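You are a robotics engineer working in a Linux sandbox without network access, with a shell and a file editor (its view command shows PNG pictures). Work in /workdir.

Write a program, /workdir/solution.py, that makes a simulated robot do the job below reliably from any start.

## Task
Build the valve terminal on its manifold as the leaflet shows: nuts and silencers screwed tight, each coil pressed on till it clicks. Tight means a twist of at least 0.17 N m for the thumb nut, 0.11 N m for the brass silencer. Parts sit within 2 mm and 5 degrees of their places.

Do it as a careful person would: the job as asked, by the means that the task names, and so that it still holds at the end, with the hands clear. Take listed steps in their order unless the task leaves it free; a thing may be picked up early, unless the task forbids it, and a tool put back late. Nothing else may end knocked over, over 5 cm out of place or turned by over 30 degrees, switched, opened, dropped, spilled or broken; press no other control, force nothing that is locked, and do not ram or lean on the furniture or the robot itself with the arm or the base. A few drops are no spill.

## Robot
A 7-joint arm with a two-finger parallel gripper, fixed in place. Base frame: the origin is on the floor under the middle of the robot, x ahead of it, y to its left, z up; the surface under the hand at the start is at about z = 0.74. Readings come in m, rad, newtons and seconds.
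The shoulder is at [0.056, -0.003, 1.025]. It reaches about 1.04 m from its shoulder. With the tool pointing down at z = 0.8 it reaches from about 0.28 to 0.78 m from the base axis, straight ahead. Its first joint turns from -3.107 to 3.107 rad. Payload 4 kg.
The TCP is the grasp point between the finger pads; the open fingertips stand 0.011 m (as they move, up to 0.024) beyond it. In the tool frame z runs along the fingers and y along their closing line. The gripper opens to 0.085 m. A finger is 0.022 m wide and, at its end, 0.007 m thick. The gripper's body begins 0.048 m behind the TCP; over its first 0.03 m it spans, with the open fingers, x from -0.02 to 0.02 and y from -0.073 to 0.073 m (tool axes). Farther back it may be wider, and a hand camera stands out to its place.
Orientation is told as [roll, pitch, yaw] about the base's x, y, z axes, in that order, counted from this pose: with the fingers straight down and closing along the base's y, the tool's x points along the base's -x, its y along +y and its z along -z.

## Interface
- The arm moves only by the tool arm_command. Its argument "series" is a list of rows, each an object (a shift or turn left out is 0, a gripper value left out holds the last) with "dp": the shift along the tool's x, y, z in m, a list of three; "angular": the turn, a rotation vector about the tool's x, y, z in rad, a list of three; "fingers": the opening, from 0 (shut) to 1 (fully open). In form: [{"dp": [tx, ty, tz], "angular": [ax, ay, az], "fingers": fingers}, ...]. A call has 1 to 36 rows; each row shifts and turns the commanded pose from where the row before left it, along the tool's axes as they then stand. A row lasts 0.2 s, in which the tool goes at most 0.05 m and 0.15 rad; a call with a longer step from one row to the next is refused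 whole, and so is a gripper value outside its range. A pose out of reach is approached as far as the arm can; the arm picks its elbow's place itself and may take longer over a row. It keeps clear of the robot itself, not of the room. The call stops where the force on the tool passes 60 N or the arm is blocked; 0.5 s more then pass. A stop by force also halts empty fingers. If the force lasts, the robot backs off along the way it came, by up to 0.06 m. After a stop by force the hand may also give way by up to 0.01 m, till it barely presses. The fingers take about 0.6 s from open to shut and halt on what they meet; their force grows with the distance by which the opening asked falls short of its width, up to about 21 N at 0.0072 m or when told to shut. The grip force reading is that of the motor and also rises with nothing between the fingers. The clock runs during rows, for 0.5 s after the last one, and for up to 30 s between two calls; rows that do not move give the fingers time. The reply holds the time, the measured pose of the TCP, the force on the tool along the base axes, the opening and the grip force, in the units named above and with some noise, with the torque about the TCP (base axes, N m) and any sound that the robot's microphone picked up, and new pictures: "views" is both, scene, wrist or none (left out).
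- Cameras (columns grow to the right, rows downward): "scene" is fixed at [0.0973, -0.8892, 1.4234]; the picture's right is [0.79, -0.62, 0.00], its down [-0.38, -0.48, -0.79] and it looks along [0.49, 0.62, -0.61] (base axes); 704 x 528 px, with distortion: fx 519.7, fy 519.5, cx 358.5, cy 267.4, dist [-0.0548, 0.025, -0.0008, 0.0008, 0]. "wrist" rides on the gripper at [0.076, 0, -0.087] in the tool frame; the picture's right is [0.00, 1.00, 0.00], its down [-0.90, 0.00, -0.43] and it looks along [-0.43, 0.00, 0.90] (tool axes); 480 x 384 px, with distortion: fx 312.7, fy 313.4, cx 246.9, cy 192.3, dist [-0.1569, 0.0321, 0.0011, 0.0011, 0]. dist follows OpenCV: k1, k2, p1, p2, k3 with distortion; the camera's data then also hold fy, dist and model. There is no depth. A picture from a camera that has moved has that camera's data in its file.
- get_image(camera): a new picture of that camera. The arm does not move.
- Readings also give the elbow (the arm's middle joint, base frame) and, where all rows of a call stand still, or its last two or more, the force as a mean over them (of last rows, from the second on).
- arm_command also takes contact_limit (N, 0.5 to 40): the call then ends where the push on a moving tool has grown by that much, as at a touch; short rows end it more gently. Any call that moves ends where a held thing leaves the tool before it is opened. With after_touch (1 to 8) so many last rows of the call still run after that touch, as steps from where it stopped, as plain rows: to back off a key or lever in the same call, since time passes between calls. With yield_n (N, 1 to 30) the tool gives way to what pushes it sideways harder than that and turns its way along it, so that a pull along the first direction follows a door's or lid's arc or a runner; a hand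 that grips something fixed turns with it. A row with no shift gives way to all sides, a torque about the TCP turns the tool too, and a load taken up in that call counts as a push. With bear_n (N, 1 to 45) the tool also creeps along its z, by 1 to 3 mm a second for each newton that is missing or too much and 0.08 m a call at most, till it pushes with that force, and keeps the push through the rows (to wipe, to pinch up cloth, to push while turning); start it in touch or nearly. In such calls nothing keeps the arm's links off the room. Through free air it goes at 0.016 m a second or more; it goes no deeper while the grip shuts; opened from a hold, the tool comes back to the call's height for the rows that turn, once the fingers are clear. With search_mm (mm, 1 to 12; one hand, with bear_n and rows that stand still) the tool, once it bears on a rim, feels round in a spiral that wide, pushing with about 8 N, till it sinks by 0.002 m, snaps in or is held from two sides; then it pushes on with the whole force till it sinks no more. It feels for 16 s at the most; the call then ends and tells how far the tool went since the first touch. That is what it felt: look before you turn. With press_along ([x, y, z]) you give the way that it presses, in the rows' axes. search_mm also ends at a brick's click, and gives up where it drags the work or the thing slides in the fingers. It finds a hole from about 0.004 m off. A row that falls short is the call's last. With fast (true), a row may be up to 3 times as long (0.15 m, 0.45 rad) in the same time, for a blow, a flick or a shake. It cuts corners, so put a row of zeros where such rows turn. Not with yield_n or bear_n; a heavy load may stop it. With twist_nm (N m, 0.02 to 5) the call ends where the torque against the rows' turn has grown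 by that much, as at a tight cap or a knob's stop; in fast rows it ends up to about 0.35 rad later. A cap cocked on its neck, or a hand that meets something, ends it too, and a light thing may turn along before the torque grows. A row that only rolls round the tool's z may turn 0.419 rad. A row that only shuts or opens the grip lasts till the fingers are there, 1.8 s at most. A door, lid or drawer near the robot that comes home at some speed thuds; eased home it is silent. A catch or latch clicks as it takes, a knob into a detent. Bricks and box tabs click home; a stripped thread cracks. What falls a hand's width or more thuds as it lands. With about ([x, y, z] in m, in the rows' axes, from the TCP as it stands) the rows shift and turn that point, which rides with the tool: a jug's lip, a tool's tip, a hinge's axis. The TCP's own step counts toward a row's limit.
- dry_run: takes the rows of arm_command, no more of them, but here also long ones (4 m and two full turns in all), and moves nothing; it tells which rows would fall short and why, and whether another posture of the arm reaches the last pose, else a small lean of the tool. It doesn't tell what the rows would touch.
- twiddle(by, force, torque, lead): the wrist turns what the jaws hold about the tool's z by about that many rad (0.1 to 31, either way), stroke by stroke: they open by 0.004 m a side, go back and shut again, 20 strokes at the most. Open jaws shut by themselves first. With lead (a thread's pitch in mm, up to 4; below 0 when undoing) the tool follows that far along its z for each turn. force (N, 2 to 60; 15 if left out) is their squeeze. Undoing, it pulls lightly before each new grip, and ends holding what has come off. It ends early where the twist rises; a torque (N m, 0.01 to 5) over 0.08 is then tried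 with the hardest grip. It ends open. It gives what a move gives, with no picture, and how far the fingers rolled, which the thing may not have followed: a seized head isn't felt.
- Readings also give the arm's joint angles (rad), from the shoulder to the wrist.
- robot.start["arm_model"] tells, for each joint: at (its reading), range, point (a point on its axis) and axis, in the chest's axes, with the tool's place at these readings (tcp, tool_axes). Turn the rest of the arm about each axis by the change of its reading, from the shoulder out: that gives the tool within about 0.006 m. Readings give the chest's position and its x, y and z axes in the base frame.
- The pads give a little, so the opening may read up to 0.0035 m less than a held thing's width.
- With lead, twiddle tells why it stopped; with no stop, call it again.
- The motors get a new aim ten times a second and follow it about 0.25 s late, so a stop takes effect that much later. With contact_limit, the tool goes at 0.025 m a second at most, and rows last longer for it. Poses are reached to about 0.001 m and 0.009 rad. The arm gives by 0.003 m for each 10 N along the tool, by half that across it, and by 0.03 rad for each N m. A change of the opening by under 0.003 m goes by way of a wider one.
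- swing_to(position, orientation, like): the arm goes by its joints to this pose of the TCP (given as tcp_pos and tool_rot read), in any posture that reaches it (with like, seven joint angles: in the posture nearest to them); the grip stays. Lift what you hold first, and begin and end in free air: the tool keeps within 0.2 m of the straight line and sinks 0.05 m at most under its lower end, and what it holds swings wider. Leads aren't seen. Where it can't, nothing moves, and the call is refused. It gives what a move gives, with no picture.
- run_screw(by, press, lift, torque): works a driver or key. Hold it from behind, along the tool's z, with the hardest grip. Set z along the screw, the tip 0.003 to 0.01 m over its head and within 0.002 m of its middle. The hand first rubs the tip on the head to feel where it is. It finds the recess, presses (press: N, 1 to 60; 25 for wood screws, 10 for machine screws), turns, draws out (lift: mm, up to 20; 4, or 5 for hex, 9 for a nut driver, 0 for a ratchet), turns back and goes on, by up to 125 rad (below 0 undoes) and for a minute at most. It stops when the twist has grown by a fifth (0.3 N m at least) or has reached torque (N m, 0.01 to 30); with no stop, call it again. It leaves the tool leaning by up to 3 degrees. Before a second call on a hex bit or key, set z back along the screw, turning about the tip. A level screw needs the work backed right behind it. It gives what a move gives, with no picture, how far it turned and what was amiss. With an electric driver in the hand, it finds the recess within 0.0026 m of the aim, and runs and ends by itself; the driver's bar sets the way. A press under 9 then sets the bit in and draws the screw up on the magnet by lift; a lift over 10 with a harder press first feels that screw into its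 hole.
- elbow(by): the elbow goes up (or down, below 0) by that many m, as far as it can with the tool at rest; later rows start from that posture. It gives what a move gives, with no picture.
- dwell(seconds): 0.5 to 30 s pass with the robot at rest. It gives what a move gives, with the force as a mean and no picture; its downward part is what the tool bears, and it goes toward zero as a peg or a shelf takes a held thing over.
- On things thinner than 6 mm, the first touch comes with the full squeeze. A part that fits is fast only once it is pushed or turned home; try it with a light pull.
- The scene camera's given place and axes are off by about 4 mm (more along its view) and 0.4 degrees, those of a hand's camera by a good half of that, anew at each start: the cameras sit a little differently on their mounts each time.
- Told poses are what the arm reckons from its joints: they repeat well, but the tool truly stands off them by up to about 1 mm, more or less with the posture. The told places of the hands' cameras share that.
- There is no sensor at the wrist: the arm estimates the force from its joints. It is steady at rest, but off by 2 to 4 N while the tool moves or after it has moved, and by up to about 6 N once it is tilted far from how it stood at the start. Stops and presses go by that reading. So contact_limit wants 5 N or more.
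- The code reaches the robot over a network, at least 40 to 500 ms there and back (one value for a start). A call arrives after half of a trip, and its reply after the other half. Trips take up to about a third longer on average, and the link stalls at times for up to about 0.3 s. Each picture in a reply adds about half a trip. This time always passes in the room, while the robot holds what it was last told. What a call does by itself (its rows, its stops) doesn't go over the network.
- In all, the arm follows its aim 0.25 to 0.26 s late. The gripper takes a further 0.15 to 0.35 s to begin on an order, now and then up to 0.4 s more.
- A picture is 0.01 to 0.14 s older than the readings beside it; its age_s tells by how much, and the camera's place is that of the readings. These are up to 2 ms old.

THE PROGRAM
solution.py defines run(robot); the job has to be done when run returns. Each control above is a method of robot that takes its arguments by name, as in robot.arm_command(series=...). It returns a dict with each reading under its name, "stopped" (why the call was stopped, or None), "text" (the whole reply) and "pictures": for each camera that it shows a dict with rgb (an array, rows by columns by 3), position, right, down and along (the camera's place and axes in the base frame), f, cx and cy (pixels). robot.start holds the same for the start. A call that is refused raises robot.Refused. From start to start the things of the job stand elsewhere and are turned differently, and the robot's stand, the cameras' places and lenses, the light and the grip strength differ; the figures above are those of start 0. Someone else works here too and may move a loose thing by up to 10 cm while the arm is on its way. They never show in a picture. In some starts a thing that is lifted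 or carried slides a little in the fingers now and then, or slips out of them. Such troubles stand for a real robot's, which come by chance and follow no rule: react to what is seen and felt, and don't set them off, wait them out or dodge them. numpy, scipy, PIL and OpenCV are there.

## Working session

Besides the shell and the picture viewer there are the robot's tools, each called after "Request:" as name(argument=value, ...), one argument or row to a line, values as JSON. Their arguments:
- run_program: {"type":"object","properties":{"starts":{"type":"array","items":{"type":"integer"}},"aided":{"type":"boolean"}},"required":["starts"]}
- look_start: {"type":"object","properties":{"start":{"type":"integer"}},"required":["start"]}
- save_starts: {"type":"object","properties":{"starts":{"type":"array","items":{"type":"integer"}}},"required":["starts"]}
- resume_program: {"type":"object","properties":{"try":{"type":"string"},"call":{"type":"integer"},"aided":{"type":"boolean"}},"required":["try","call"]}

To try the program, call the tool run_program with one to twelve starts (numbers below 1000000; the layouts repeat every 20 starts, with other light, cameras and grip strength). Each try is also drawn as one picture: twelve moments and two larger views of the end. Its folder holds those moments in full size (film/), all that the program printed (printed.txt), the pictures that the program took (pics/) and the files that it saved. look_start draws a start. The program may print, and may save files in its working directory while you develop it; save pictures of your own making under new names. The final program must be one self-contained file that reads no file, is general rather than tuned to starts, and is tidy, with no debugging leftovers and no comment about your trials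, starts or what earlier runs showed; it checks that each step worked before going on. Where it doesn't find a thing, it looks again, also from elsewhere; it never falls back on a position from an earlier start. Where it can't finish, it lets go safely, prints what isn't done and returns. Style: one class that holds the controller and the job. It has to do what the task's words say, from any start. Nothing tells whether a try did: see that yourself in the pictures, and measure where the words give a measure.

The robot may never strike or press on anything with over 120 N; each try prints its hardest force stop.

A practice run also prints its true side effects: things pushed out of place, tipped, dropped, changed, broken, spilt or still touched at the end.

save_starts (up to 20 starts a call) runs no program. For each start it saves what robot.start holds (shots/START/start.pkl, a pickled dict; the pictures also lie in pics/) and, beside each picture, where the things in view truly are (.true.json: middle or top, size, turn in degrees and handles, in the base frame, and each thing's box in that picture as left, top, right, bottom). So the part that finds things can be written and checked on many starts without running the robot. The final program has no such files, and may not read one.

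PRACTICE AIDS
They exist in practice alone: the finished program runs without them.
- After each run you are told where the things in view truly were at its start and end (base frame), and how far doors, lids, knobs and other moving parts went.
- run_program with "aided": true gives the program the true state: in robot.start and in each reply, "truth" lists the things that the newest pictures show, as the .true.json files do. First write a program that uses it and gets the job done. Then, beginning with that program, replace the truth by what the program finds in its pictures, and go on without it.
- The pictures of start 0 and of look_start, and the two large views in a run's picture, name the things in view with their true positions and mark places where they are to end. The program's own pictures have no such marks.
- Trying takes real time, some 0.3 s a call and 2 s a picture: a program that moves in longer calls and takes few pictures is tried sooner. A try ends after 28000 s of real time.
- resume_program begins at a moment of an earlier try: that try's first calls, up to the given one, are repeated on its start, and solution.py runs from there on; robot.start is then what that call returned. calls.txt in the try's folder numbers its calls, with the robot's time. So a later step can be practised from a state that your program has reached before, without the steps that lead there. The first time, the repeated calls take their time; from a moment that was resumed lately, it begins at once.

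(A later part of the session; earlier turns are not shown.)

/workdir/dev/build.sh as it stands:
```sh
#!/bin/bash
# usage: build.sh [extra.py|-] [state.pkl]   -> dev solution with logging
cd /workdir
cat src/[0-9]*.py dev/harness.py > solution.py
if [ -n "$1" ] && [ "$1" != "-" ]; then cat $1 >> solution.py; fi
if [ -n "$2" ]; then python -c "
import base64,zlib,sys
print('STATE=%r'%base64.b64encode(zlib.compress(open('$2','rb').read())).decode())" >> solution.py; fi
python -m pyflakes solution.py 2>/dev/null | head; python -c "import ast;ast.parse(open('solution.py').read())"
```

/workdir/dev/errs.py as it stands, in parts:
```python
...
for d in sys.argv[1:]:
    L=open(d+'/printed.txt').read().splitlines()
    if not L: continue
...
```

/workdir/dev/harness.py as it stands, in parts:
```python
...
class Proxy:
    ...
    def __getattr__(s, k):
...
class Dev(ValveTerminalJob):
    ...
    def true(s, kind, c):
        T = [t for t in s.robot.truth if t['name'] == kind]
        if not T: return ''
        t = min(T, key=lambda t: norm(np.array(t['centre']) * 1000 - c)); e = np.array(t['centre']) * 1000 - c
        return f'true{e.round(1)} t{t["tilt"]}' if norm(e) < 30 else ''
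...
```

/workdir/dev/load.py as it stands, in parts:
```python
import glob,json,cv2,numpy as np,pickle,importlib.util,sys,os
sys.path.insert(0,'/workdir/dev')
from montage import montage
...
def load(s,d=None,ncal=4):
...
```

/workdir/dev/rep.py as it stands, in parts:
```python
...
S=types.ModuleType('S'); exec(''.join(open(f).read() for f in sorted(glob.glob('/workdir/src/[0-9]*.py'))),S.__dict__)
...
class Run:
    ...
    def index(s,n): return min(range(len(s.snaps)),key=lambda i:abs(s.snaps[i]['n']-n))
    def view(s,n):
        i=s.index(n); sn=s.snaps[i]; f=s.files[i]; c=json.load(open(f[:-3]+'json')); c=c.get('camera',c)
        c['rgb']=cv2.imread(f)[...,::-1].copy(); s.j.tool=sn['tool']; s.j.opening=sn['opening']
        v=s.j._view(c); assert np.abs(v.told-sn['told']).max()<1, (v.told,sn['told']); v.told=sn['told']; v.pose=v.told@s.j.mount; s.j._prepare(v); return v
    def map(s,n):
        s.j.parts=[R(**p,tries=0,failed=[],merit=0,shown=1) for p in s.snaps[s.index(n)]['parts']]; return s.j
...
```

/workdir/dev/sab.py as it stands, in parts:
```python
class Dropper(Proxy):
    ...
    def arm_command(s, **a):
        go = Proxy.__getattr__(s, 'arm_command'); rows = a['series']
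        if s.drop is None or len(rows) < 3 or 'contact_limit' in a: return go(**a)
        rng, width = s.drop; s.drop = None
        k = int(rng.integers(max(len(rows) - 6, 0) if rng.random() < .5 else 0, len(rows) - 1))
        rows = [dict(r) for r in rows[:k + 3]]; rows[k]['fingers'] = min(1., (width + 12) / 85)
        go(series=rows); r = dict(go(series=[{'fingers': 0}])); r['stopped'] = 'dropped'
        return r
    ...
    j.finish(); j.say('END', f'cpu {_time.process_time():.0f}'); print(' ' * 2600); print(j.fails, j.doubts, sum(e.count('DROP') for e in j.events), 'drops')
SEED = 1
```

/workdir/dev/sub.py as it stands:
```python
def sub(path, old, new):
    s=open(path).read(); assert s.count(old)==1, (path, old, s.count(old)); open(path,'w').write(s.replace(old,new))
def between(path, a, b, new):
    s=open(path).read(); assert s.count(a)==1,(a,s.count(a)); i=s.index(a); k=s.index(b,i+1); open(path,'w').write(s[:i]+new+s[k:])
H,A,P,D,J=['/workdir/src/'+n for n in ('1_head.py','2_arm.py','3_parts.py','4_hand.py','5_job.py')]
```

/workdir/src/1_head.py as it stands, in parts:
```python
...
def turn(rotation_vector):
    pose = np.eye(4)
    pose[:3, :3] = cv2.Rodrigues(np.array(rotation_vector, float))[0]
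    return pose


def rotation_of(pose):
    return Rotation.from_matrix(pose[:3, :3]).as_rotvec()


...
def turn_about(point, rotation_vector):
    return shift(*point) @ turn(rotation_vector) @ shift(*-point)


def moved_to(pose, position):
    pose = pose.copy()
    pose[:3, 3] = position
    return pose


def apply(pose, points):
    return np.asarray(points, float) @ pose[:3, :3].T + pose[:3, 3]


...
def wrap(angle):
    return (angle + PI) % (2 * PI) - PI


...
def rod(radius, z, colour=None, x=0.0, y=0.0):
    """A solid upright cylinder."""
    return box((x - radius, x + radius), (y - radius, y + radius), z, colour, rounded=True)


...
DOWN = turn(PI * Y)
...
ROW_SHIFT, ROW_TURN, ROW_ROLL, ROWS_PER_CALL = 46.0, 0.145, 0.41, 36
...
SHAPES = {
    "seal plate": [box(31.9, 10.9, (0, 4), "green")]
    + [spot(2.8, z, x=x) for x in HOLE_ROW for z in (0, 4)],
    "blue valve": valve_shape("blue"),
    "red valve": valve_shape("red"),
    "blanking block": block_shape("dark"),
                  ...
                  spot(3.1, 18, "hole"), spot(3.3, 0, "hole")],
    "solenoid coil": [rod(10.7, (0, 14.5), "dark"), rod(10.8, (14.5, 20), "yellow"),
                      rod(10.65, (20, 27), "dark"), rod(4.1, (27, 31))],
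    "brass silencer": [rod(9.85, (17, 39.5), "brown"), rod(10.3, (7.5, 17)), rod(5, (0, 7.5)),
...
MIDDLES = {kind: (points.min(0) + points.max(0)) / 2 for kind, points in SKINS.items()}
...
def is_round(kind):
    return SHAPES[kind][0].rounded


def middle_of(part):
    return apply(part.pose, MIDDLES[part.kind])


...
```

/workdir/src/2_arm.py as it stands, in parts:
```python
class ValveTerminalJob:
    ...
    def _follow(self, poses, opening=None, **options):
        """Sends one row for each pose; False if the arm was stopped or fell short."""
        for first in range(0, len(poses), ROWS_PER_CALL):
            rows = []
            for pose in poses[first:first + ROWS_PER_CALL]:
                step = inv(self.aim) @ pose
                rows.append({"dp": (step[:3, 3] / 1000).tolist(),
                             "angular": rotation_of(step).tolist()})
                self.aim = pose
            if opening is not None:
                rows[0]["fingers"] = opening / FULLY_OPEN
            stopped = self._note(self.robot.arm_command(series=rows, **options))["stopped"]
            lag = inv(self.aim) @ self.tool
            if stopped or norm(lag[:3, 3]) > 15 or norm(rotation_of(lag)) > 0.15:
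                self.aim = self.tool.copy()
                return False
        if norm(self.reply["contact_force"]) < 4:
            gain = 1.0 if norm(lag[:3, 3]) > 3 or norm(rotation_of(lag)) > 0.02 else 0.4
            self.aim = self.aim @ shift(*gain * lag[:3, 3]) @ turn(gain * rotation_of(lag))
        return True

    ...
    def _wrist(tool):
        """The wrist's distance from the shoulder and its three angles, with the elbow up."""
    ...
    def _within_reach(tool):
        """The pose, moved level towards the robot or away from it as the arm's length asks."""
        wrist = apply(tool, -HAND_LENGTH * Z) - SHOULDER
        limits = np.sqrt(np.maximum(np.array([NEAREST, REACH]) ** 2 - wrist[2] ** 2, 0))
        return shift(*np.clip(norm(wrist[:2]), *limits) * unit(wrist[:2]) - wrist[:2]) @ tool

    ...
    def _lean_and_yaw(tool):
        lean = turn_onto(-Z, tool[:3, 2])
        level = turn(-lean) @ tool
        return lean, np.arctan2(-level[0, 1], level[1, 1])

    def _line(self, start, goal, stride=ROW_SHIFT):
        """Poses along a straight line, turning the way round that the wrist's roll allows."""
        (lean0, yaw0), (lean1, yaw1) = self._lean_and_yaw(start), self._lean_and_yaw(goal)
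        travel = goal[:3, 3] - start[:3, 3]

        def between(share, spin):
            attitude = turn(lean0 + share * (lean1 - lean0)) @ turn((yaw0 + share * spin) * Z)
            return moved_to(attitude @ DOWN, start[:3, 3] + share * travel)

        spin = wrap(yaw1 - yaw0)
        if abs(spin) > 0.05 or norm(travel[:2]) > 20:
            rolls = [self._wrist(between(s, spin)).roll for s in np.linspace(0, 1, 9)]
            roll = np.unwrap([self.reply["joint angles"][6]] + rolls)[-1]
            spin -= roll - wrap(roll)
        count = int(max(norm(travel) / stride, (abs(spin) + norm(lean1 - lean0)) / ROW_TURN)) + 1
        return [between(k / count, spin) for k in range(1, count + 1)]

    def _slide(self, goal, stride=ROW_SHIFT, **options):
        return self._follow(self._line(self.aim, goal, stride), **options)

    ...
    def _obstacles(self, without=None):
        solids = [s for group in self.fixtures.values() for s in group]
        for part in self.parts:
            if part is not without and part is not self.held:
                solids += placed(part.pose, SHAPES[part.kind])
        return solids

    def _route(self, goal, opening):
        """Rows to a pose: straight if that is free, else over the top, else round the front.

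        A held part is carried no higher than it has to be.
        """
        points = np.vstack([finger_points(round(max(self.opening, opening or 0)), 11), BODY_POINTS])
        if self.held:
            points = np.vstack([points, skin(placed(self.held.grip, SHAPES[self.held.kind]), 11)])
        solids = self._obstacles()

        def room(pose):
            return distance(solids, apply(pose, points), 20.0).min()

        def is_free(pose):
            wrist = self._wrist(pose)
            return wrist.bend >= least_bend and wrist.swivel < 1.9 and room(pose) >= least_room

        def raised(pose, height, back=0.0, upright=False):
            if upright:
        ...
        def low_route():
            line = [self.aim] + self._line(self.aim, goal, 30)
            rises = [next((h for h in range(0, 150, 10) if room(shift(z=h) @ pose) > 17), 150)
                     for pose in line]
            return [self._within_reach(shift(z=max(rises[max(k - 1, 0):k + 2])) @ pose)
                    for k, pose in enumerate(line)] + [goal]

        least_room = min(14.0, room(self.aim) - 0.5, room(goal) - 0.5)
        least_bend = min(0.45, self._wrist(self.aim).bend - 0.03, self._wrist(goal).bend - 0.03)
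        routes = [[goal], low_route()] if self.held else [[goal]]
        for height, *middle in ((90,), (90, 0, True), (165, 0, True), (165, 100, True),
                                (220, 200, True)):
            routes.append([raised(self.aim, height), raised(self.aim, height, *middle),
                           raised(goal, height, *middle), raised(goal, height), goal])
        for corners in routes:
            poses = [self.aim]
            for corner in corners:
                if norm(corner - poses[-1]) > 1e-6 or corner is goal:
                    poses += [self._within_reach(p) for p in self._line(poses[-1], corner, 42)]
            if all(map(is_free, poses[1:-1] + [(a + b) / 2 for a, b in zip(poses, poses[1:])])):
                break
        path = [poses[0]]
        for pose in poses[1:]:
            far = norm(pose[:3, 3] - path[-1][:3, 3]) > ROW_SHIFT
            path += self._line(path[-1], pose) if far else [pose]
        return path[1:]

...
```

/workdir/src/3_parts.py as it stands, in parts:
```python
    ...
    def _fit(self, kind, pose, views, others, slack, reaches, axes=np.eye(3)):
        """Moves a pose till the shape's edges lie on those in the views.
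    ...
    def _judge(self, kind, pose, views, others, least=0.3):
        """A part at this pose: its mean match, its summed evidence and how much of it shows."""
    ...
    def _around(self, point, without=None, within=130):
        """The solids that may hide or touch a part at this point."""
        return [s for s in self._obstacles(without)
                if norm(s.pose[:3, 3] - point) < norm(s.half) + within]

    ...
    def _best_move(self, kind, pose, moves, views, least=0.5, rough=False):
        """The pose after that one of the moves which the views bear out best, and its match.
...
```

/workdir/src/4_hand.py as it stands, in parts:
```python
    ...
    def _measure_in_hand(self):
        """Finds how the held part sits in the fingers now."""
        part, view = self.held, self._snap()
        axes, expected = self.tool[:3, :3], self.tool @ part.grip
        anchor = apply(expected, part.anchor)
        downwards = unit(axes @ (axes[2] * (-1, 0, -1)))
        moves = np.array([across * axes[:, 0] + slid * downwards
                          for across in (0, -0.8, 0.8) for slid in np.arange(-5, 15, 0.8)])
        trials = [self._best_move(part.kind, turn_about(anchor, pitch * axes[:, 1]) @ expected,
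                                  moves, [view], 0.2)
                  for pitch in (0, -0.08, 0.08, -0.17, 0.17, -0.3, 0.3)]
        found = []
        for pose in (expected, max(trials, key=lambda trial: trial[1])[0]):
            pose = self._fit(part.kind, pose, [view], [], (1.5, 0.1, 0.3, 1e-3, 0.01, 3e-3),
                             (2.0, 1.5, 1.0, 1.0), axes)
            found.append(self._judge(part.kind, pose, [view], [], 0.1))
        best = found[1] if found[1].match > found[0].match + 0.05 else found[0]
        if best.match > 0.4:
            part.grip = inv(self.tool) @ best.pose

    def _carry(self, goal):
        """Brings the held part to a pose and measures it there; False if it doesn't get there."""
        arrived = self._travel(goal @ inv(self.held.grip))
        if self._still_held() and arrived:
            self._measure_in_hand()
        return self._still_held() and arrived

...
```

View /tmp/m.png

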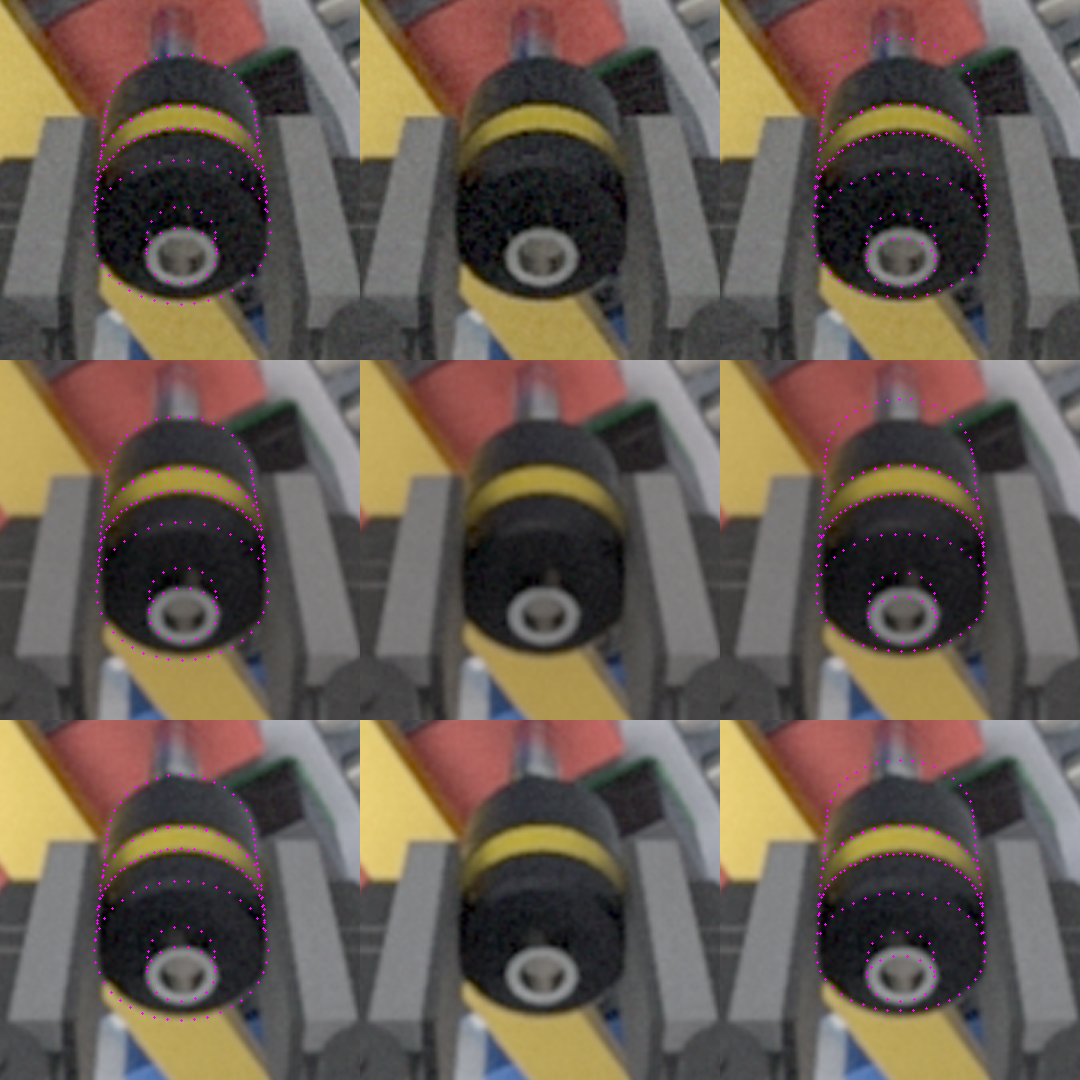

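```bash
cd /workdir/dev; export OMP_NUM_THREADS=1 OPENBLAS_NUM_THREADS=1; cat > /tmp/h4.py <<'E'
import sys,re; sys.path.insert(0,'/workdir/dev')
from rep import *
from numpy.linalg import inv
K='solenoid coil'; cases=[]
for name in ('023_start60','023_start64','023_start68','023_start72','023_start76','023_start78','023_start79'):
    r=Run(name); L=open(r.dir+'/printed.txt').read()
    hand=[sn for sn in r.snaps if sn['held'] and sn['held'][0]==K][:2]
    for sn in hand:
        v=r.view(sn['n']); cases.append((r.j,'hand',[v],sn['tool']@sn['held'][1],sn['tool'][:3,:3],[]))
        i=r.index(sn['n']); j=r.map(r.snaps[i-1]['n']); V=[r.view(r.snaps[k]['n']) for k in (i-2,i-1)]
        p=min([p for p in j.parts if p.kind==K],key=lambda p:np.linalg.norm(S.middle_of(p)-V[1].tool[:3,3]))
        if p.pose[2,2]>.999: cases.append((j,'table',V,p.pose,np.eye(3),j._around(S.middle_of(p),p)))
print(len(cases))
def shape(q):
    r,b0,b1,h,nr,nh,br=q
    return [S.rod(r,(0,b0),'dark'),S.rod(br,(b0,b1),'yellow'),S.rod(r-.05,(b1,h),'dark'),S.rod(nr,(h,nh))]
def score(q):
    S.SHAPES[K]=shape(q); t={'hand':[],'table':[]}
    for j,w,V,pose,axes,o in cases:
        pose=j._fit(K,pose,V,o,(1.5,.1,.3,1e-3,1e-3,3e-3) if w=='hand' else (2,2,1e-3,1e-4,1e-4,1e-4),(1.5,1),axes)
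        t[w].append(j._judge(K,pose,V,o,.1).match)
    return np.mean(t['hand']),np.mean(t['table'])
q=np.array([10.7,14.5,20,27,4.1,31,10.8]); best=score(q); print(best,flush=True)
for rnd in range(3):
    for k in range(7):
        for d in (1,-1):
            st=d*(0.15 if k in (0,4,6) else 0.4); moved=False
            while True:
                t=q.copy(); t[k]+=st
                if t[6]<t[0]+.05: t[6]=t[0]+.05
                s=score(t)
                if sum(s)>sum(best)+.001: q,best,moved=t,s,True
                else: break
            if moved: break
    print(q,best,flush=True)
E
timeout 550 python /tmp/h4.py; grep -h -A12 '"solenoid coil"' /workdir/shots/0/pics/*scene.true.json | tr -d ' \n' | cut -c1-300
```

```text
28
(np.float64(0.6169065593851065), np.float64(0.7915527305015315))
[10.7 13.3 20.4 25.8  4.1 31.  10.8] (np.float64(0.6983785188070033), np.float64(0.7968759918890227))
[10.7 13.3 20.  25.8  4.1 31.  10.8] (np.float64(0.7012383477008084), np.float64(0.7965285468893966))
[10.7 13.3 20.  25.8  4.1 31.  10.8] (np.float64(0.7012383477008084), np.float64(0.7965285468893966))
{"time_s":0.0,"things":[{"name":"sealplate","centre":[0.679,-0.097,0.758],"size":[0.022,0.064,0.004],"yaw":-90.0,"tilt":0,"foot_top_z":[0.756,0.76],"box":[332,230,359,245]},{"name":"sealplate","centre":[0.679,-0.14,0.758],"size":[0.022,0.064,0.004],"yaw":-90.0,"tilt":0,"foot_top_z":[0.756,0.76],"box
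```

```bash
cd /workdir; python - <<'E'
import json,glob
seen=set()
for f in sorted(glob.glob('shots/*/pics/*.true.json'))[:40]:
    for t in json.load(open(f))['things']:
        if t['name'] not in seen and t.get('tilt')==0: seen.add(t['name']); print(t['name'],t['size'],t['centre'][2],t['foot_top_z'])
E
cd dev; export OMP_NUM_THREADS=1 OPENBLAS_NUM_THREADS=1; sed -i 's/^q=np.array.*$/for q in ([10.7,13.3,20,25.8,4.1,31,10.8],[10.7,13.5,20,26,4.1,31,10.8],[10.7,13.5,20,27,4.1,31,10.8],[10.7,13.5,19.5,24,4.1,27,10.8],[10.7,13,19,25,4.1,28,10.8],[10.7,13.5,20,26,4.1,30,10.8],[10.7,13.5,20,26,4.1,29,10.8],[10.7,13.5,20,26,4.1,27,10.8]): print(q,score(q),flush=True)\nsys.exit()/' /tmp/h4.py; timeout 500 python /tmp/h4.py
```

```text
seal plate [0.022, 0.064, 0.004] 0.758 [0.756, 0.76]
blue valve [0.022, 0.064, 0.046] 0.763 [0.74, 0.786]
red valve [0.022, 0.064, 0.046] 0.763 [0.74, 0.786]
clamp bar [0.242, 0.018, 0.008] 0.762 [0.758, 0.766]
thumb nut [0.024, 0.024, 0.018] 0.749 [0.74, 0.758]
solenoid coil [0.022, 0.022, 0.027] 0.753 [0.74, 0.767]
blanking block [0.022, 0.064, 0.026] 0.761 [0.748, 0.774]
28
[10.7, 13.3, 20, 25.8, 4.1, 31, 10.8] (np.float64(0.7012383477008084), np.float64(0.7965285468893966))
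[10.7, 13.5, 20, 26, 4.1, 31, 10.8] (np.float64(0.6901654218510131), np.float64(0.7972901921833124))
[10.7, 13.5, 20, 27, 4.1, 31, 10.8] (np.float64(0.6655450791941245), np.float64(0.7991073044205284))
[10.7, 13.5, 19.5, 24, 4.1, 27, 10.8] (np.float64(0.5857849265766013), np.float64(0.7302201600762783))
[10.7, 13, 19, 25, 4.1, 28, 10.8] (np.float64(0.6345895029144805), np.float64(0.7603018744555831))
[10.7, 13.5, 20, 26, 4.1, 30, 10.8] (np.float64(0.6883491557376188), np.float64(0.7919665398346208))
[10.7, 13.5, 20, 26, 4.1, 29, 10.8] (np.float64(0.6610823680466295), np.float64(0.7815242630384922))
[10.7, 13.5, 20, 26, 4.1, 27, 10.8] (np.float64(0.6336384894451138), np.float64(0.7611654235424715))
```

```bash
cd /workdir; awk '$1>=337 && $1<=368' runs/023_start62/trace.txt | sed 's/arm_command/ac/; s/F \[[^]]*\]//; s/{.position.*}//' | cut -c1-170; grep -c "" /dev/null; for f in runs/02[23]_*/trace.txt; do awk -v f=$f '{ if (match($0,/ j \[[^]]*\]/)) { s=substr($0,RSTART+4,RLENGTH-5); n=split(s,a," "); if (a[6]<0.1) c++; if (a[7]>3.02||a[7]<-3.02) d++ } } END { if (c||d) print f, "flipped",c+0,"j7 end",d+0 }' $f; done; grep -h "out of reach" runs/02[23]_*/printed.txt | cut -c1-130 | head
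```

```text
337 elbow 0 {'by': 0.3} t573.5 [ 431.3 -121.9  856.9] r [ 0.   -0.    0.86]  w85.2 j [ 0.1   0.49  0.59  1.99 -0.39  0.77 -1.56] 
338 dwell 0 {'seconds': 0.5} t574.7 [ 431.1 -121.8  856.7] r [ 0.   -0.    0.86]  w85.2 j [ 0.1   0.49  0.59  1.99 -0.39  0.77 -1.56] 
340 ac 14  t578.7 [ 412.3 -127.3  857. ] r [0.01 0.   2.83]  w85.2 j [-0.3   0.42  0.07  2.02 -0.03  0.7   0.07] 
341 dwell 0 {'seconds': 0.5} t579.9 [ 412.3 -127.2  857.1] r [0.01 0.   2.83]  w85.2 j [-0.3   0.42  0.07  2.02 -0.03  0.7   0.07] 
343 ac 20  t608.2 [ 373.8 -155.2  784.3] r [ 0.01  1.06 -2.68]  w42.5 j [-1.99  1.4  -0.92  2.34 -0.63  0.08  2.58] 
344 dwell 0 {'seconds': 0.5} t609.4 [ 373.8 -155.3  784.8] r [ 0.    1.05 -2.68]  w42.5 j [-1.98  1.39 -0.92  2.35 -0.63  0.08  2.58] 
346 ac 1  t610.9 [ 378.2 -153.1  782.2] r [ 0.01  1.04 -2.68]  w42.5 j [-1.97  1.4  -0.94  2.35 -0.63  0.04  2.57] 
347 ac 36 {'contact_limit': 8} t616.6 [ 393.6 -147.3  772.9] r [ 0.05 -1.04  0.39]  w42.5 j [-1.87  1.37 -0.86  2.35 -1.79  0.13  0.54] STOP
348 ac 4  t618.1 [ 358.3 -164.3  795.8] r [ 0.04 -1.04  0.4 ]  w42.5 j [-2.15  1.58 -1.2   2.34 -1.91 -0.34  0.67] 
349 dwell 0 {'seconds': 0.5} t619.3 [ 358.6 -164.1  795.6] r [ 0.05 -1.04  0.39]  w42.5 j [-2.15  1.58 -1.2   2.34 -1.91 -0.34  0.67] 
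351 ac 31  t627.6 [ 412.1 -136.2  856.8] r [-0.    0.   -2.72]  w84.7 j [-1.19  1.13 -1.59  1.98 -1.99 -1.41  2.8 ] 
352 ac 8  t630.1 [ 411.7 -136.3 1032.3] r [-0.    0.   -2.72]  w84.7 j [-1.24  0.9  -1.84  1.67 -2.28 -1.71  2.98] 
354 ac 5  t632.0 [ 411.7 -134.7  855.7] r [ 0.   -0.   -2.72]  w84.7 j [-1.18  1.13 -1.58  1.99 -1.98 -1.4   2.79] 
355 dwell 0 {'seconds': 0.5} t633.2 [ 411.8 -135.2  857.1] r [ 0.   -0.   -2.72]  w84.7 j [-1.18  1.12 -1.58  1.99 -1.99 -1.41  2.79] 
357 ac 14  t635.8 [ 416.1 -135.8  856.7] r [ 0.   -0.   -2.23]  w84.7 j [-1.02  1.6  -2.08  1.98 -1.75 -2.05  3.06] 
358 ac 8  t637.3 [ 416.  -134.3  914.7] r [ 0.    0.   -2.23]  w84.7 j [-1.02  1.47 -2.13  1.91 -1.87 -2.06  3.06] 
359 swing_to 0  t653.2 [ 419.  -134.9 1050.1] r [-0.    0.    2.84]  w84.7 j [-0.38  0.19 -0.02  1.63  0.    1.32  0.05] 
360 ac 19  t657.8 [ 431.  -139.9  856.1] r [-0.    0.   -0.75]  w84.7 j [-0.74  0.53 -0.54  1.94  0.38  0.78  2.38] 
361 dwell 0 {'seconds': 0.5} t659.0 [ 431.7 -140.2  856.7] r [-0.   -0.   -0.76]  w84.7 j [-0.74  0.53 -0.54  1.94  0.38  0.78  2.37] 
363 ac 16  t687.5 [ 401.1 -181.9  785. ] r [ 0.    1.05 -1.99]  w41.5 j [-1.45  1.19 -0.62  1.68 -0.3   1.04  2.38] 
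364 dwell 0 {'seconds': 0.5} t688.8 [ 401.4 -181.5  784.5] r [-0.    1.05 -2.  ]  w41.5 j [-1.45  1.19 -0.61  1.69 -0.3   1.04  2.38] 
366 ac 1  t690.1 [ 403.  -177.2  781.5] r [-0.    1.05 -1.99]  w41.5 j [-1.44  1.19 -0.61  1.69 -0.3   1.03  2.38] 
367 ac 10 {'contact_limit': 8} t692.9 [ 417.3 -145.3  761.7] r [-0.    1.05 -1.99]  w41.5 j [-1.4   1.23 -0.63  1.74 -0.32  0.92  2.4 ] 
368 ac 1  t694.6 [ 417.2 -145.5  761.7] r [-0.    1.05 -1.99]  w23.3 j [-1.4   1.23 -0.63  1.74 -0.32  0.92  2.4 ] 
0
runs/022_start54/trace.txt flipped 2 j7 end 0
runs/023_start62/trace.txt flipped 11 j7 end 2
runs/023_start71/trace.txt flipped 2 j7 end 0
runs/023_start77/trace.txt flipped 3 j7 end 0
     ! 357 arm_command ['out of reach, approached as far as the arm can: row 4 (row 4: joint 6, 7 at its end (1 is ']
     ! 358 arm_command ['out of reach, approached as far as the arm can: row 4 (row 4: joint 6, 7 at its end (1 is ']
```

```bash
cd /workdir; for f in runs/022_start54 runs/023_start71 runs/023_start77; do echo $f; awk '{ if (match($0,/ j \[[^]]*\]/)) { s=substr($0,RSTART+4,RLENGTH-5); n=split(s,a," "); if (a[6]<0.2) print } }' $f/trace.txt | sed 's/arm_command/ac/; s/F \[[^]]*\]//; s/{.position.*}//' | cut -c1-170; done; grep -n "^35[23]\|Refus\|refus" runs/023_start62/calls.txt | cut -c1-300 | head -5
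```

```text
runs/022_start54
584 ac 10 {'contact_limit': 8} t1077.2 [516.8  93.  772.8] r [-0.31 -0.5  -0.03]  w43.6 j [1.01 0.84 0.67 2.14 0.9  0.07 1.56] 
585 ac 1  t1078.8 [516.9  93.4 773.2] r [-0.31 -0.5  -0.03]  w22.0 j [1.01 0.84 0.67 2.14 0.9  0.07 1.56] 
586 ac 4  t1080.3 [516.9  93.2 801.8] r [-0.31 -0.5  -0.03]  w22.0 j [0.96 0.74 0.6  2.13 0.9  0.18 1.61] 
runs/023_start71
581 ac 7  t1052.7 [454.4 166.8 810.5] r [ 0.   -0.52 -0.39]  w62.3 j [1.14 0.64 0.57 2.23 0.93 0.16 1.14] 
582 dwell 0 {'seconds': 0.5} t1053.8 [454.4 166.5 810.5] r [ 0.   -0.52 -0.39]  w62.3 j [1.14 0.64 0.58 2.23 0.93 0.16 1.14] 
584 ac 1  t1055.1 [458.  165.1 805.7] r [ 0.   -0.52 -0.39]  w62.3 j [1.14 0.66 0.59 2.23 0.94 0.14 1.13] 
585 ac 10 {'contact_limit': 8} t1057.8 [475.8 157.5 770.2] r [ 0.   -0.52 -0.39]  w62.3 j [ 1.16  0.81  0.7   2.22  0.95 -0.03  1.1 ] 
586 ac 1  t1059.2 [473.2 158.9 771.9] r [ 0.   -0.52 -0.38]  w23.9 j [ 1.16  0.8   0.69  2.22  0.95 -0.03  1.1 ] 
587 ac 4  t1060.6 [476.3 157.7 798.7] r [ 0.   -0.52 -0.39]  w22.0 j [1.09 0.69 0.58 2.2  0.97 0.11 1.14] 
runs/023_start77
683 ac 31  t1276.1 [449.9 149.1 810.6] r [ 0.   -0.52  1.14]  w40.5 j [-0.39  0.66 -0.56  2.23 -0.98  0.15 -1.08] 
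684 dwell 0 {'seconds': 0.5} t1277.3 [449.9 149.2 811.1] r [ 0.   -0.52  1.14]  w40.5 j [-0.39  0.66 -0.57  2.23 -0.98  0.15 -1.08] 
686 ac 1  t1278.9 [449.8 152.8 806.6] r [ 0.   -0.52  1.13]  w40.5 j [-0.4   0.69 -0.61  2.24 -1.    0.1  -1.07] 
687 ac 11 {'contact_limit': 8} t1281.9 [459.1 170.5 771.7] r [ 0.   -0.52  1.13]  w40.5 j [-0.43  0.87 -0.74  2.22 -0.99 -0.09 -1.05] 
688 ac 1  t1283.2 [459.  170.5 771.6] r [ 0.   -0.52  1.13]  w22.0 j [-0.43  0.87 -0.74  2.22 -0.99 -0.09 -1.05] 
689 ac 4  t1284.6 [458.  170.7 800.3] r [ 0.   -0.52  1.13]  w22.0 j [-0.35  0.72 -0.62  2.22 -1.03  0.06 -1.07] 
352:352 630.1 s arm_command
353:353 632.0 s arm_command
```

```bash
cd /workdir; cp -r src dev/src_023; cat > /tmp/e.py <<'E'
import sys,re; sys.path.insert(0,'/workdir/dev')
from sub import *
between(A,'    def _line(self, start, goal, stride=ROW_SHIFT):','    def _slide(','''    def _line(self, start, goal, stride=ROW_SHIFT, roll=None):
        """Poses along a straight line.

        Given the wrist's roll at the start, they turn the way round that its range allows.
        """
        (lean0, yaw0), (lean1, yaw1) = self._lean_and_yaw(start), self._lean_and_yaw(goal)
        travel = goal[:3, 3] - start[:3, 3]

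        def between(share, spin):
            attitude = turn(lean0 + share * (lean1 - lean0)) @ turn((yaw0 + share * spin) * Z)
            return moved_to(attitude @ DOWN, start[:3, 3] + share * travel)

        spin = wrap(yaw1 - yaw0)
        if roll is not None and (abs(spin) > 0.05 or norm(travel[:2]) > 20):
            roll = self._roll_after(roll, [between(s, spin) for s in np.linspace(0, 1, 9)])
            spin -= roll - wrap(roll)
        count = int(max(norm(travel) / stride, (abs(spin) + norm(lean1 - lean0)) / ROW_TURN)) + 1
        return [between(k / count, spin) for k in range(1, count + 1)]

    def _roll_after(self, roll, poses):
        return np.unwrap([roll] + [self._wrist(pose).roll for pose in poses])[-1]

''')
sub(A,'''        solids = self._obstacles()

        def room(pose):''','''        solids, roll_now = self._obstacles(), self.reply["joint angles"][6]

        def room(pose):''')
sub(A,"            line = [self.aim] + self._line(self.aim, goal, 30)\n","            line = [self.aim] + self._line(self.aim, goal, 30, roll_now)\n")
sub(A,'''            poses = [self.aim]
            for corner in corners:
                if norm(corner - poses[-1]) > 1e-6 or corner is goal:
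                    poses += [self._within_reach(p) for p in self._line(poses[-1], corner, 42)]
''','''            poses, roll = [self.aim], roll_now
            for corner in corners:
                if norm(corner - poses[-1]) > 1e-6 or corner is goal:
                    leg = [self._within_reach(p) for p in self._line(poses[-1], corner, 42, roll)]
                    poses, roll = poses + leg, self._roll_after(roll, leg)
''')
sub(H,'''[rod(10.7, (0, 14.5), "dark"), rod(10.8, (14.5, 20), "yellow"),
                      rod(10.65, (20, 27), "dark"), rod(4.1, (27, 31))],''','''[rod(10.7, (0, 13.4), "dark"), rod(10.8, (13.4, 20), "yellow"),
                      rod(10.65, (20, 26.3), "dark"), rod(4.1, (26.3, 31))],''')
between(D,'''        trials = [self._best_move(part.kind, turn_about(anchor, pitch''','''    def _carry(''','''
        def slid(*pitches):
            poses = [turn_about(anchor, pitch * axes[:, 1]) @ expected for pitch in pitches]
            trials = [self._best_move(part.kind, pose, moves, [view], 0.2) for pose in poses]
            return max(trials, key=lambda trial: trial[1])[0]

        found = []
        for pose, handicap in ((expected, 0.0), (slid(0), 0.05),
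                               (slid(-0.08, 0.08, -0.17, 0.17, -0.3, 0.3), 0.1)):
            pose = self._fit(part.kind, pose, [view], [], (1.5, 0.1, 0.3, 1e-3, 0.01, 3e-3),
                             (2.0, 1.5, 1.0, 1.0), axes)
            found.append((self._judge(part.kind, pose, [view], [], 0.1), handicap))
        best, _ = max(found, key=lambda trial: trial[0].match - trial[1])
        if best.match > 0.4:
            part.grip = inv(self.tool) @ best.pose

''')
sub(D,'''        moves = np.array([across * axes[:, 0] + slid * downwards
                          for across in (0, -0.8, 0.8) for slid in np.arange(-5, 15, 0.8)])
''','''        moves = np.array([across * axes[:, 0] + along * downwards
                          for across in (0, -0.8, 0.8) for along in np.arange(-5, 15, 0.8)])
''')
E
python /tmp/e.py; cd dev; cat > hand1.py <<'E'
"""Replays the in-hand measurements of saved tries; prints those that differ from the grip before or from the try's."""
from rep import *
import re
from numpy.linalg import inv
for name in sys.argv[1:]:
    r=Run(name); j=r.j; L=open(r.dir+'/printed.txt').read()
    for m in re.finditer(r'\[(\d+) \d+\]   hand ([\d.-]+) \[(.*?)\](.*)',L):
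        n=int(m.group(1)); old=np.array([float(x) for x in m.group(3).split()]); sn=r.snaps[r.index(n)]
        if not sn['held']: continue
        kind,grip,anch=sn['held']
        if np.abs(old).max()<1.5 and float(m.group(2))>.45 and kind!='solenoid coil': continue
        v=r.view(n); j._snap=lambda:v; p=j.held=R(kind=kind,grip=grip,anchor=anch); j._measure_in_hand()
        pose=j.tool@p.grip; d=np.r_[S.apply(p.grip,anch)-S.apply(grip,anch),np.degrees(S.rotation_of(p.grip@inv(grip)))][[0,2,4]].round(1)
        c=S.apply(pose,S.MIDDLES[kind]); T=[t for t in sn['truth'] if t['name']==kind]; e=''
        if T:
            t=min(T,key=lambda t:np.linalg.norm(np.array(t['centre'])*1000-c)); e=(np.array(t['centre'])*1000-c).round(1); e=f'{e} t{t["tilt"]}' if np.abs(e).max()<30 else ''
        if np.abs(old).max()>1.5 or np.abs(d).max()>1.5 or float(m.group(2))<.45: print(name[2:],n,kind[:7],m.group(2),old,m.group(4).strip(),'->',round(j._judge(kind,pose,[v],[],.1).match,2),d,e,flush=True)
E
export OMP_NUM_THREADS=1 OPENBLAS_NUM_THREADS=1; timeout 560 python hand1.py 020_start1 020_start14 020_start19 020_start12 021_start20 021_start22 021_start23 021_start28 021_start29 021_start32 022_start42 022_start45 022_start47 022_start53 022_start55 023_start76 023_start79 023_start77 023_start62
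```

```text
0_start1 571 solenoi 0.68 [-0.2  5.5  3.7] true[ 0.3 -0.3 -1.3] t1 -> 0.72 [-0.7  5.3  0.1] [ 0.9 -0.3 -1.4] t1
0_start1 593 solenoi 0.57 [-1.6 -0.1  0.3]  -> 0.63 [-1.9 -0.2  0.1] 
0_start1 660 solenoi 0.58 [-1.6 -0.2  0.4] true[0.1 0.8 0.3] t0 -> 0.63 [-1.9 -0.2  0.1] [0.3 1.  0.3] t0
0_start14 59 seal pl 0.09 [0. 0. 0.]  -> 0.09 [0. 0. 0.] [  0.5  13.9 -26.8] t0
0_start14 260 blankin 0.70 [2.4 4.1 9.3] true[0.1 0.6 4.8] t0 -> 0.7 [2.5 4.  9.3] [0.  0.5 4.8] t0
0_start19 160 blue va 0.71 [1.  4.2 4.9] true[0.1 1.6 1. ] t3 -> 0.71 [1.3 3.9 0.9] [0.  0.5 0.8] t3
0_start19 299 thumb n 0.83 [-0.8 -0.1 -4.2] true[0.5 0.4 0. ] t1 -> 0.83 [-0.8 -0.1 -4.2] [0.5 0.4 0. ] t1
0_start12 351 thumb n 0.81 [-0.4 -0.1 -4.3] true[ 0.2  0.7 -0.2] t0 -> 0.81 [-0.4 -0.1 -4.3] [ 0.2  0.7 -0.2] t0
1_start20 281 blue va 0.67 [-0.8  0.5  5.3] true[-0.2 -0.3  0.2] t7 -> 0.58 [-0.3  0.1  1.2] [-0.2  0.5 -0.3] t7
1_start20 396 blankin 0.62 [0.6 4.6 0.8] true[ 0.2 -0.1  0.8] t3 -> 0.62 [0.6 4.6 0.8] [ 0.2 -0.1  0.8] t3
1_start20 660 solenoi 0.67 [0.4 1.4 3.9] true[-0.1 -0.4 -1.7] t0 -> 0.56 [0.6 0.5 0.2] [ 0.3  0.2 -2.3] t0
1_start20 779 solenoi 0.64 [-0.6  0.   0. ] true[1.5 1.1 0.4] t88 -> 0.73 [-1.2  1.3 -3.6] [1.7 1.2 1.6] t88
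1_start20 925 brass s 0.41 [ 0.6 -0.   0.1]  -> 0.41 [ 0.6 -0.   0.1] 
1_start22 414 red val 0.75 [0.  1.2 3.2] true[-0.5  0.6 -0.4] t0 -> 0.75 [0.  1.2 3.2] [-0.5  0.6 -0.4] t0
1_start22 434 red val 0.76 [ 0.2  1.9 -0.5] true[ 0.2 -1.2 -1.4] t1 -> 0.76 [ 0.2  1.9 -0.5] [ 0.2 -1.2 -1.4] t1
1_start22 792 solenoi 0.03 [-0. -0. -0.] true[-1.   2.1 -6.5] t13 -> 0.04 [0. 0. 0.] [-1.   2.1 -6.5] t13
1_start23 334 blue va 0.76 [-0.7  2.5 -2.8] true[-0.1 -0.   0.1] t2 -> 0.73 [-0.9  3.  -1.1] [-0.1  0.3  0.7] t2
1_start23 415 red val 0.73 [-0.4  1.   3.5] true[-0.2 -0.1  0.6] t0 -> 0.73 [-0.4  1.   3.5] [-0.2 -0.1  0.6] t0
1_start28 132 seal pl 0.71 [  0.8  -0.9 -10.4] true[ 0.  -0.5 -0.3] t168 -> 0.71 [  0.8  -0.9 -10.4] [ 0.  -0.5 -0.3] t168
1_start28 190 seal pl 0.62 [-0.2  1.4  4.5] true[ 0.4 -0.3  0.2] t4 -> 0.62 [-0.2  1.4  4.5] [ 0.4 -0.3  0.2] t4
1_start28 327 red val 0.74 [-1.1  0.8  3.5] true[-0.3 -0.9  0.9] t0 -> 0.74 [-1.1  0.8  3.5] [-0.3 -0.9  0.9] t0
1_start28 363 red val 0.82 [-1.6  0.4  0.3] true[ 0.2 -1.1  0.1] t0 -> 0.82 [-1.6  0.4  0.3] [ 0.2 -1.1  0.1] t0
1_start28 740 solenoi 0.81 [ 2.2 -2.8  4.7] true[ 0.5 -1.  -5.7] t2 -> 0.73 [-0.2 -0.3  1.1] [ 0.4 -1.  -2.1] t2
1_start28 825 brass s 0.77 [ 0.3 -0.7 -4.7]  -> 0.72 [ 0.4 -0.1 -0.8] 
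1_start29 117 seal pl 0.71 [-1.3  2.7 -0.7] true[ 1.8 -1.3  2.3] t0 -> 0.71 [-1.3  2.7 -0.7] [ 1.8 -1.3  2.3] t0
1_start29 318 blankin 0.62 [-0.1  0.8  4.7] true[1.  1.2 1.6] t90 -> 0.57 [0.1 0.5 2.8] [0.8 1.  1.3] t90
1_start29 825 solenoi 0.74 [ 0.7 -0.6  4.7] true[ 0.4  0.1 -3.2] t1 -> 0.74 [ 1.2 -1.2  4.6] [ 0.4  0.1 -3.9] t1
1_start32 432 red val 0.41 [ 2.   0.2 -0.1] true[-0.1 -0.2 -1.7] t3 -> 0.41 [ 2.   0.2 -0.1] [-0.1 -0.2 -1.7] t3
1_start32 473 red val 0.72 [-0.4  1.3  3.9] true[-0.8  0.5  1.2] t0 -> 0.72 [-0.4  1.3  3.9] [-0.8  0.5  1.2] t0
1_start32 906 brass s 0.76 [-5.8  3.9 -4.5]  -> 0.75 [-5.5  3.5 -0.8] 
2_start42 160 blue va 0.82 [-0.6  6.8  0.6]  -> 0.82 [-0.6  6.8  0.6] 
2_start42 357 thumb n 0.43 [ 0.5 -0.2 -4.4]  -> 0.33 [ 0.  0. -0.] 
2_start45 195 red val 0.74 [-0.2  5.8 -0.4]  -> 0.74 [-0.2  5.8 -0.4] 
2_start45 417 thumb n 0.19 [-0. -0. -0.]  -> 0.19 [ 0.  0. -0.] 
2_start47 206 blankin 0.68 [-1.9 -0.1  0.1]  -> 0.68 [-1.9 -0.1  0.1] 
2_start47 603 solenoi 0.62 [0.4 0.6 8.9]  -> 0.64 [-0.5  0.1 -0.2] 
2_start53 165 blue va 0.81 [-2.   0.6  0.7]  -> 0.81 [-2.   0.6  0.7] 
2_start53 516 solenoi 0.65 [ 0.   7.  -0.1]  -> 0.69 [-0.6  7.6 -0. ] 
2_start55 283 red val 0.82 [-0.8  6.2  0.2]  -> 0.82 [-0.8  6.2  0.2] 
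2_start55 379 thumb n 0.23 [0. 0. 0.]  -> 0.23 [ 0.  0. -0.] 
2_start55 720 solenoi 0.73 [-1.4  0.2 -0.8]  -> 0.7 [-1.7 -0.2 -0.2] 
3_start76 233 blue va 0.76 [-0.7  6.3 -0.1]  -> 0.76 [-0.7  6.3 -0.1] 
3_start76 295 thumb n 0.79 [-0.3  0.6 -4.4]  -> 0.79 [-0.3  0.6 -4.4] 
3_start76 500 solenoi 0.61 [0.9 0.6 9.2]  -> 0.62 [-0.4  0.1 -0.3] 
3_start79 531 solenoi 0.62 [-0.1  2.1  9.2]  -> 0.63 [-0.3  0.  -0.2] 
3_start77 97 seal pl 0.70 [-0.8  2.8 -0.7]  -> 0.7 [-0.8  2.8 -0.7] 
3_start77 218 red val 0.73 [-1.   0.8  8.8]  -> 0.73 [-1.   0.8  8.8] 
3_start77 239 red val 0.74 [1.9 0.6 3.8]  -> 0.74 [1.9 0.6 3.8] 
3_start77 426 thumb n 0.79 [-0.8 -0.9 -4.3]  -> 0.79 [-0.8 -0.9 -4.3] 
3_start62 372 thumb n 0.17 [0. 0. 0.]  -> 0.17 [ 0.  0. -0.] 
3_start62 414 thumb n 0.22 [-0. -0.  0.]  -> 0.22 [0. 0. 0.] 
```

```bash
cd /workdir/dev; export OMP_NUM_THREADS=1 OPENBLAS_NUM_THREADS=1; cat > /tmp/h5.py <<'E'
import sys,re; sys.path.insert(0,'/workdir/dev')
from rep import *
from numpy.linalg import inv
K='solenoid coil'; cases=[]
for name in ('020_start1','020_start4','020_start11','020_start12','020_start13','020_start17','020_start18','020_start19'):
    r=Run(name)
    for sn in r.snaps:
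        if sn['held'] and sn['held'][0]==K and (sn['tool']@sn['held'][1])[2,2]>.99 and sn['tool'][2,2]<-.99:
            pose=sn['tool']@sn['held'][1]; c=S.apply(pose,13.5*S.Z); T=[np.array(t['centre'])*1000 for t in sn['truth'] if t['name']==K and np.linalg.norm(np.array(t['centre'])*1000-c)<3]
            cases.append((r.j,[r.view(sn['n'])],pose,sn['tool'][:3,:3],T[0] if T else None))
print(len(cases),sum(c[4] is not None for c in cases))
def shape(q):
    r,b0,b1,h,nr,nh,br=q
    return [S.rod(r,(0,b0),'dark'),S.rod(br,(b0,b1),'yellow'),S.rod(r-.05,(b1,h),'dark'),S.rod(nr,(h,nh))]
for q in ([10.7,14.5,20,27,4.1,31,10.8],[10.7,13.4,20,26.3,4.1,31,10.8],[10.7,14,20.5,26.8,4.1,31.6,10.8],[10.7,14,20.5,26.5,4.1,31.5,10.8],[10.7,14,21,27,4.1,32,10.8]):
    S.SHAPES[K]=shape(q); m=[];d=[];e=[]
    for j,V,pose,axes,T in cases:
        p=j._fit(K,pose,V,[],(1.5,.1,.3,1e-3,.01,3e-3),(2,1.5,1,1),axes); m.append(j._judge(K,p,V,[],.1).match)
        d.append((p-pose)[:3,3]@axes)
        if T is not None: e.append((T-S.apply(p,13.5*S.Z))@axes)
    print(q,np.mean(m).round(3),'moved',np.median(d,0),'true-est',np.mean(e,0),np.std(e,0))
E
timeout 500 python /tmp/h5.py
```

```text
33 24
[10.7, 14.5, 20, 27, 4.1, 31, 10.8] 0.635 moved [-0.23  0.03  0.16] true-est [ 0.05  0.   -0.15] [0.59 0.47 0.6 ]
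[10.7, 13.4, 20, 26.3, 4.1, 31, 10.8] 0.694 moved [-0.39  0.02  0.05] true-est [ 0.24  0.01 -0.04] [0.59 0.47 0.59]
[10.7, 14, 20.5, 26.8, 4.1, 31.6, 10.8] 0.689 moved [-0.41  0.03  0.21] true-est [ 0.09  0.   -0.19] [0.58 0.47 0.58]
[10.7, 14, 20.5, 26.5, 4.1, 31.5, 10.8] 0.693 moved [-0.34  0.03  0.09] true-est [ 0.07  0.   -0.07] [0.58 0.47 0.59]
[10.7, 14, 21, 27, 4.1, 32, 10.8] 0.695 moved [-0.38  0.03  0.27] true-est [ 0.    0.01 -0.25] [0.59 0.47 0.58]
```

```bash
cd /workdir; cat > /tmp/e.py <<'E'
import sys,re; sys.path.insert(0,'/workdir/dev')
from sub import *
sub(H,'''[rod(10.7, (0, 13.4), "dark"), rod(10.8, (13.4, 20), "yellow"),
                      rod(10.65, (20, 26.3), "dark"), rod(4.1, (26.3, 31))],''','''[rod(10.7, (0, 14), "dark"), rod(10.8, (14, 20.5), "yellow"),
                      rod(10.65, (20.5, 26.5), "dark"), rod(4.1, (26.5, 31.5))],''')
sub(D,'''        found = []
        for pose, handicap in ((expected, 0.0), (slid(0), 0.05),
                               (slid(-0.08, 0.08, -0.17, 0.17, -0.3, 0.3), 0.1)):
''','''        found, tipped = [], slid(-0.08, 0.08, -0.17, 0.17, -0.3, 0.3)
        for pose, handicap in ((expected, 0.0), (slid(0), 0.05),
                               (tipped, 0.12 if is_round(part.kind) else 0.07)):
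''')
sub('/workdir/dev/sab.py','''        go = Proxy.__getattr__(s, 'arm_command'); rows = a['series']
''','''        go = Proxy.__getattr__(s, 'arm_command'); rows = a['series']
        if s.n > 1500: raise KeyboardInterrupt
''')
sub('/workdir/dev/sab.py','SEED = 1','SEED = 2')
E
python /tmp/e.py; dev/build.sh dev/sab.py
```

```text
(no output)
```

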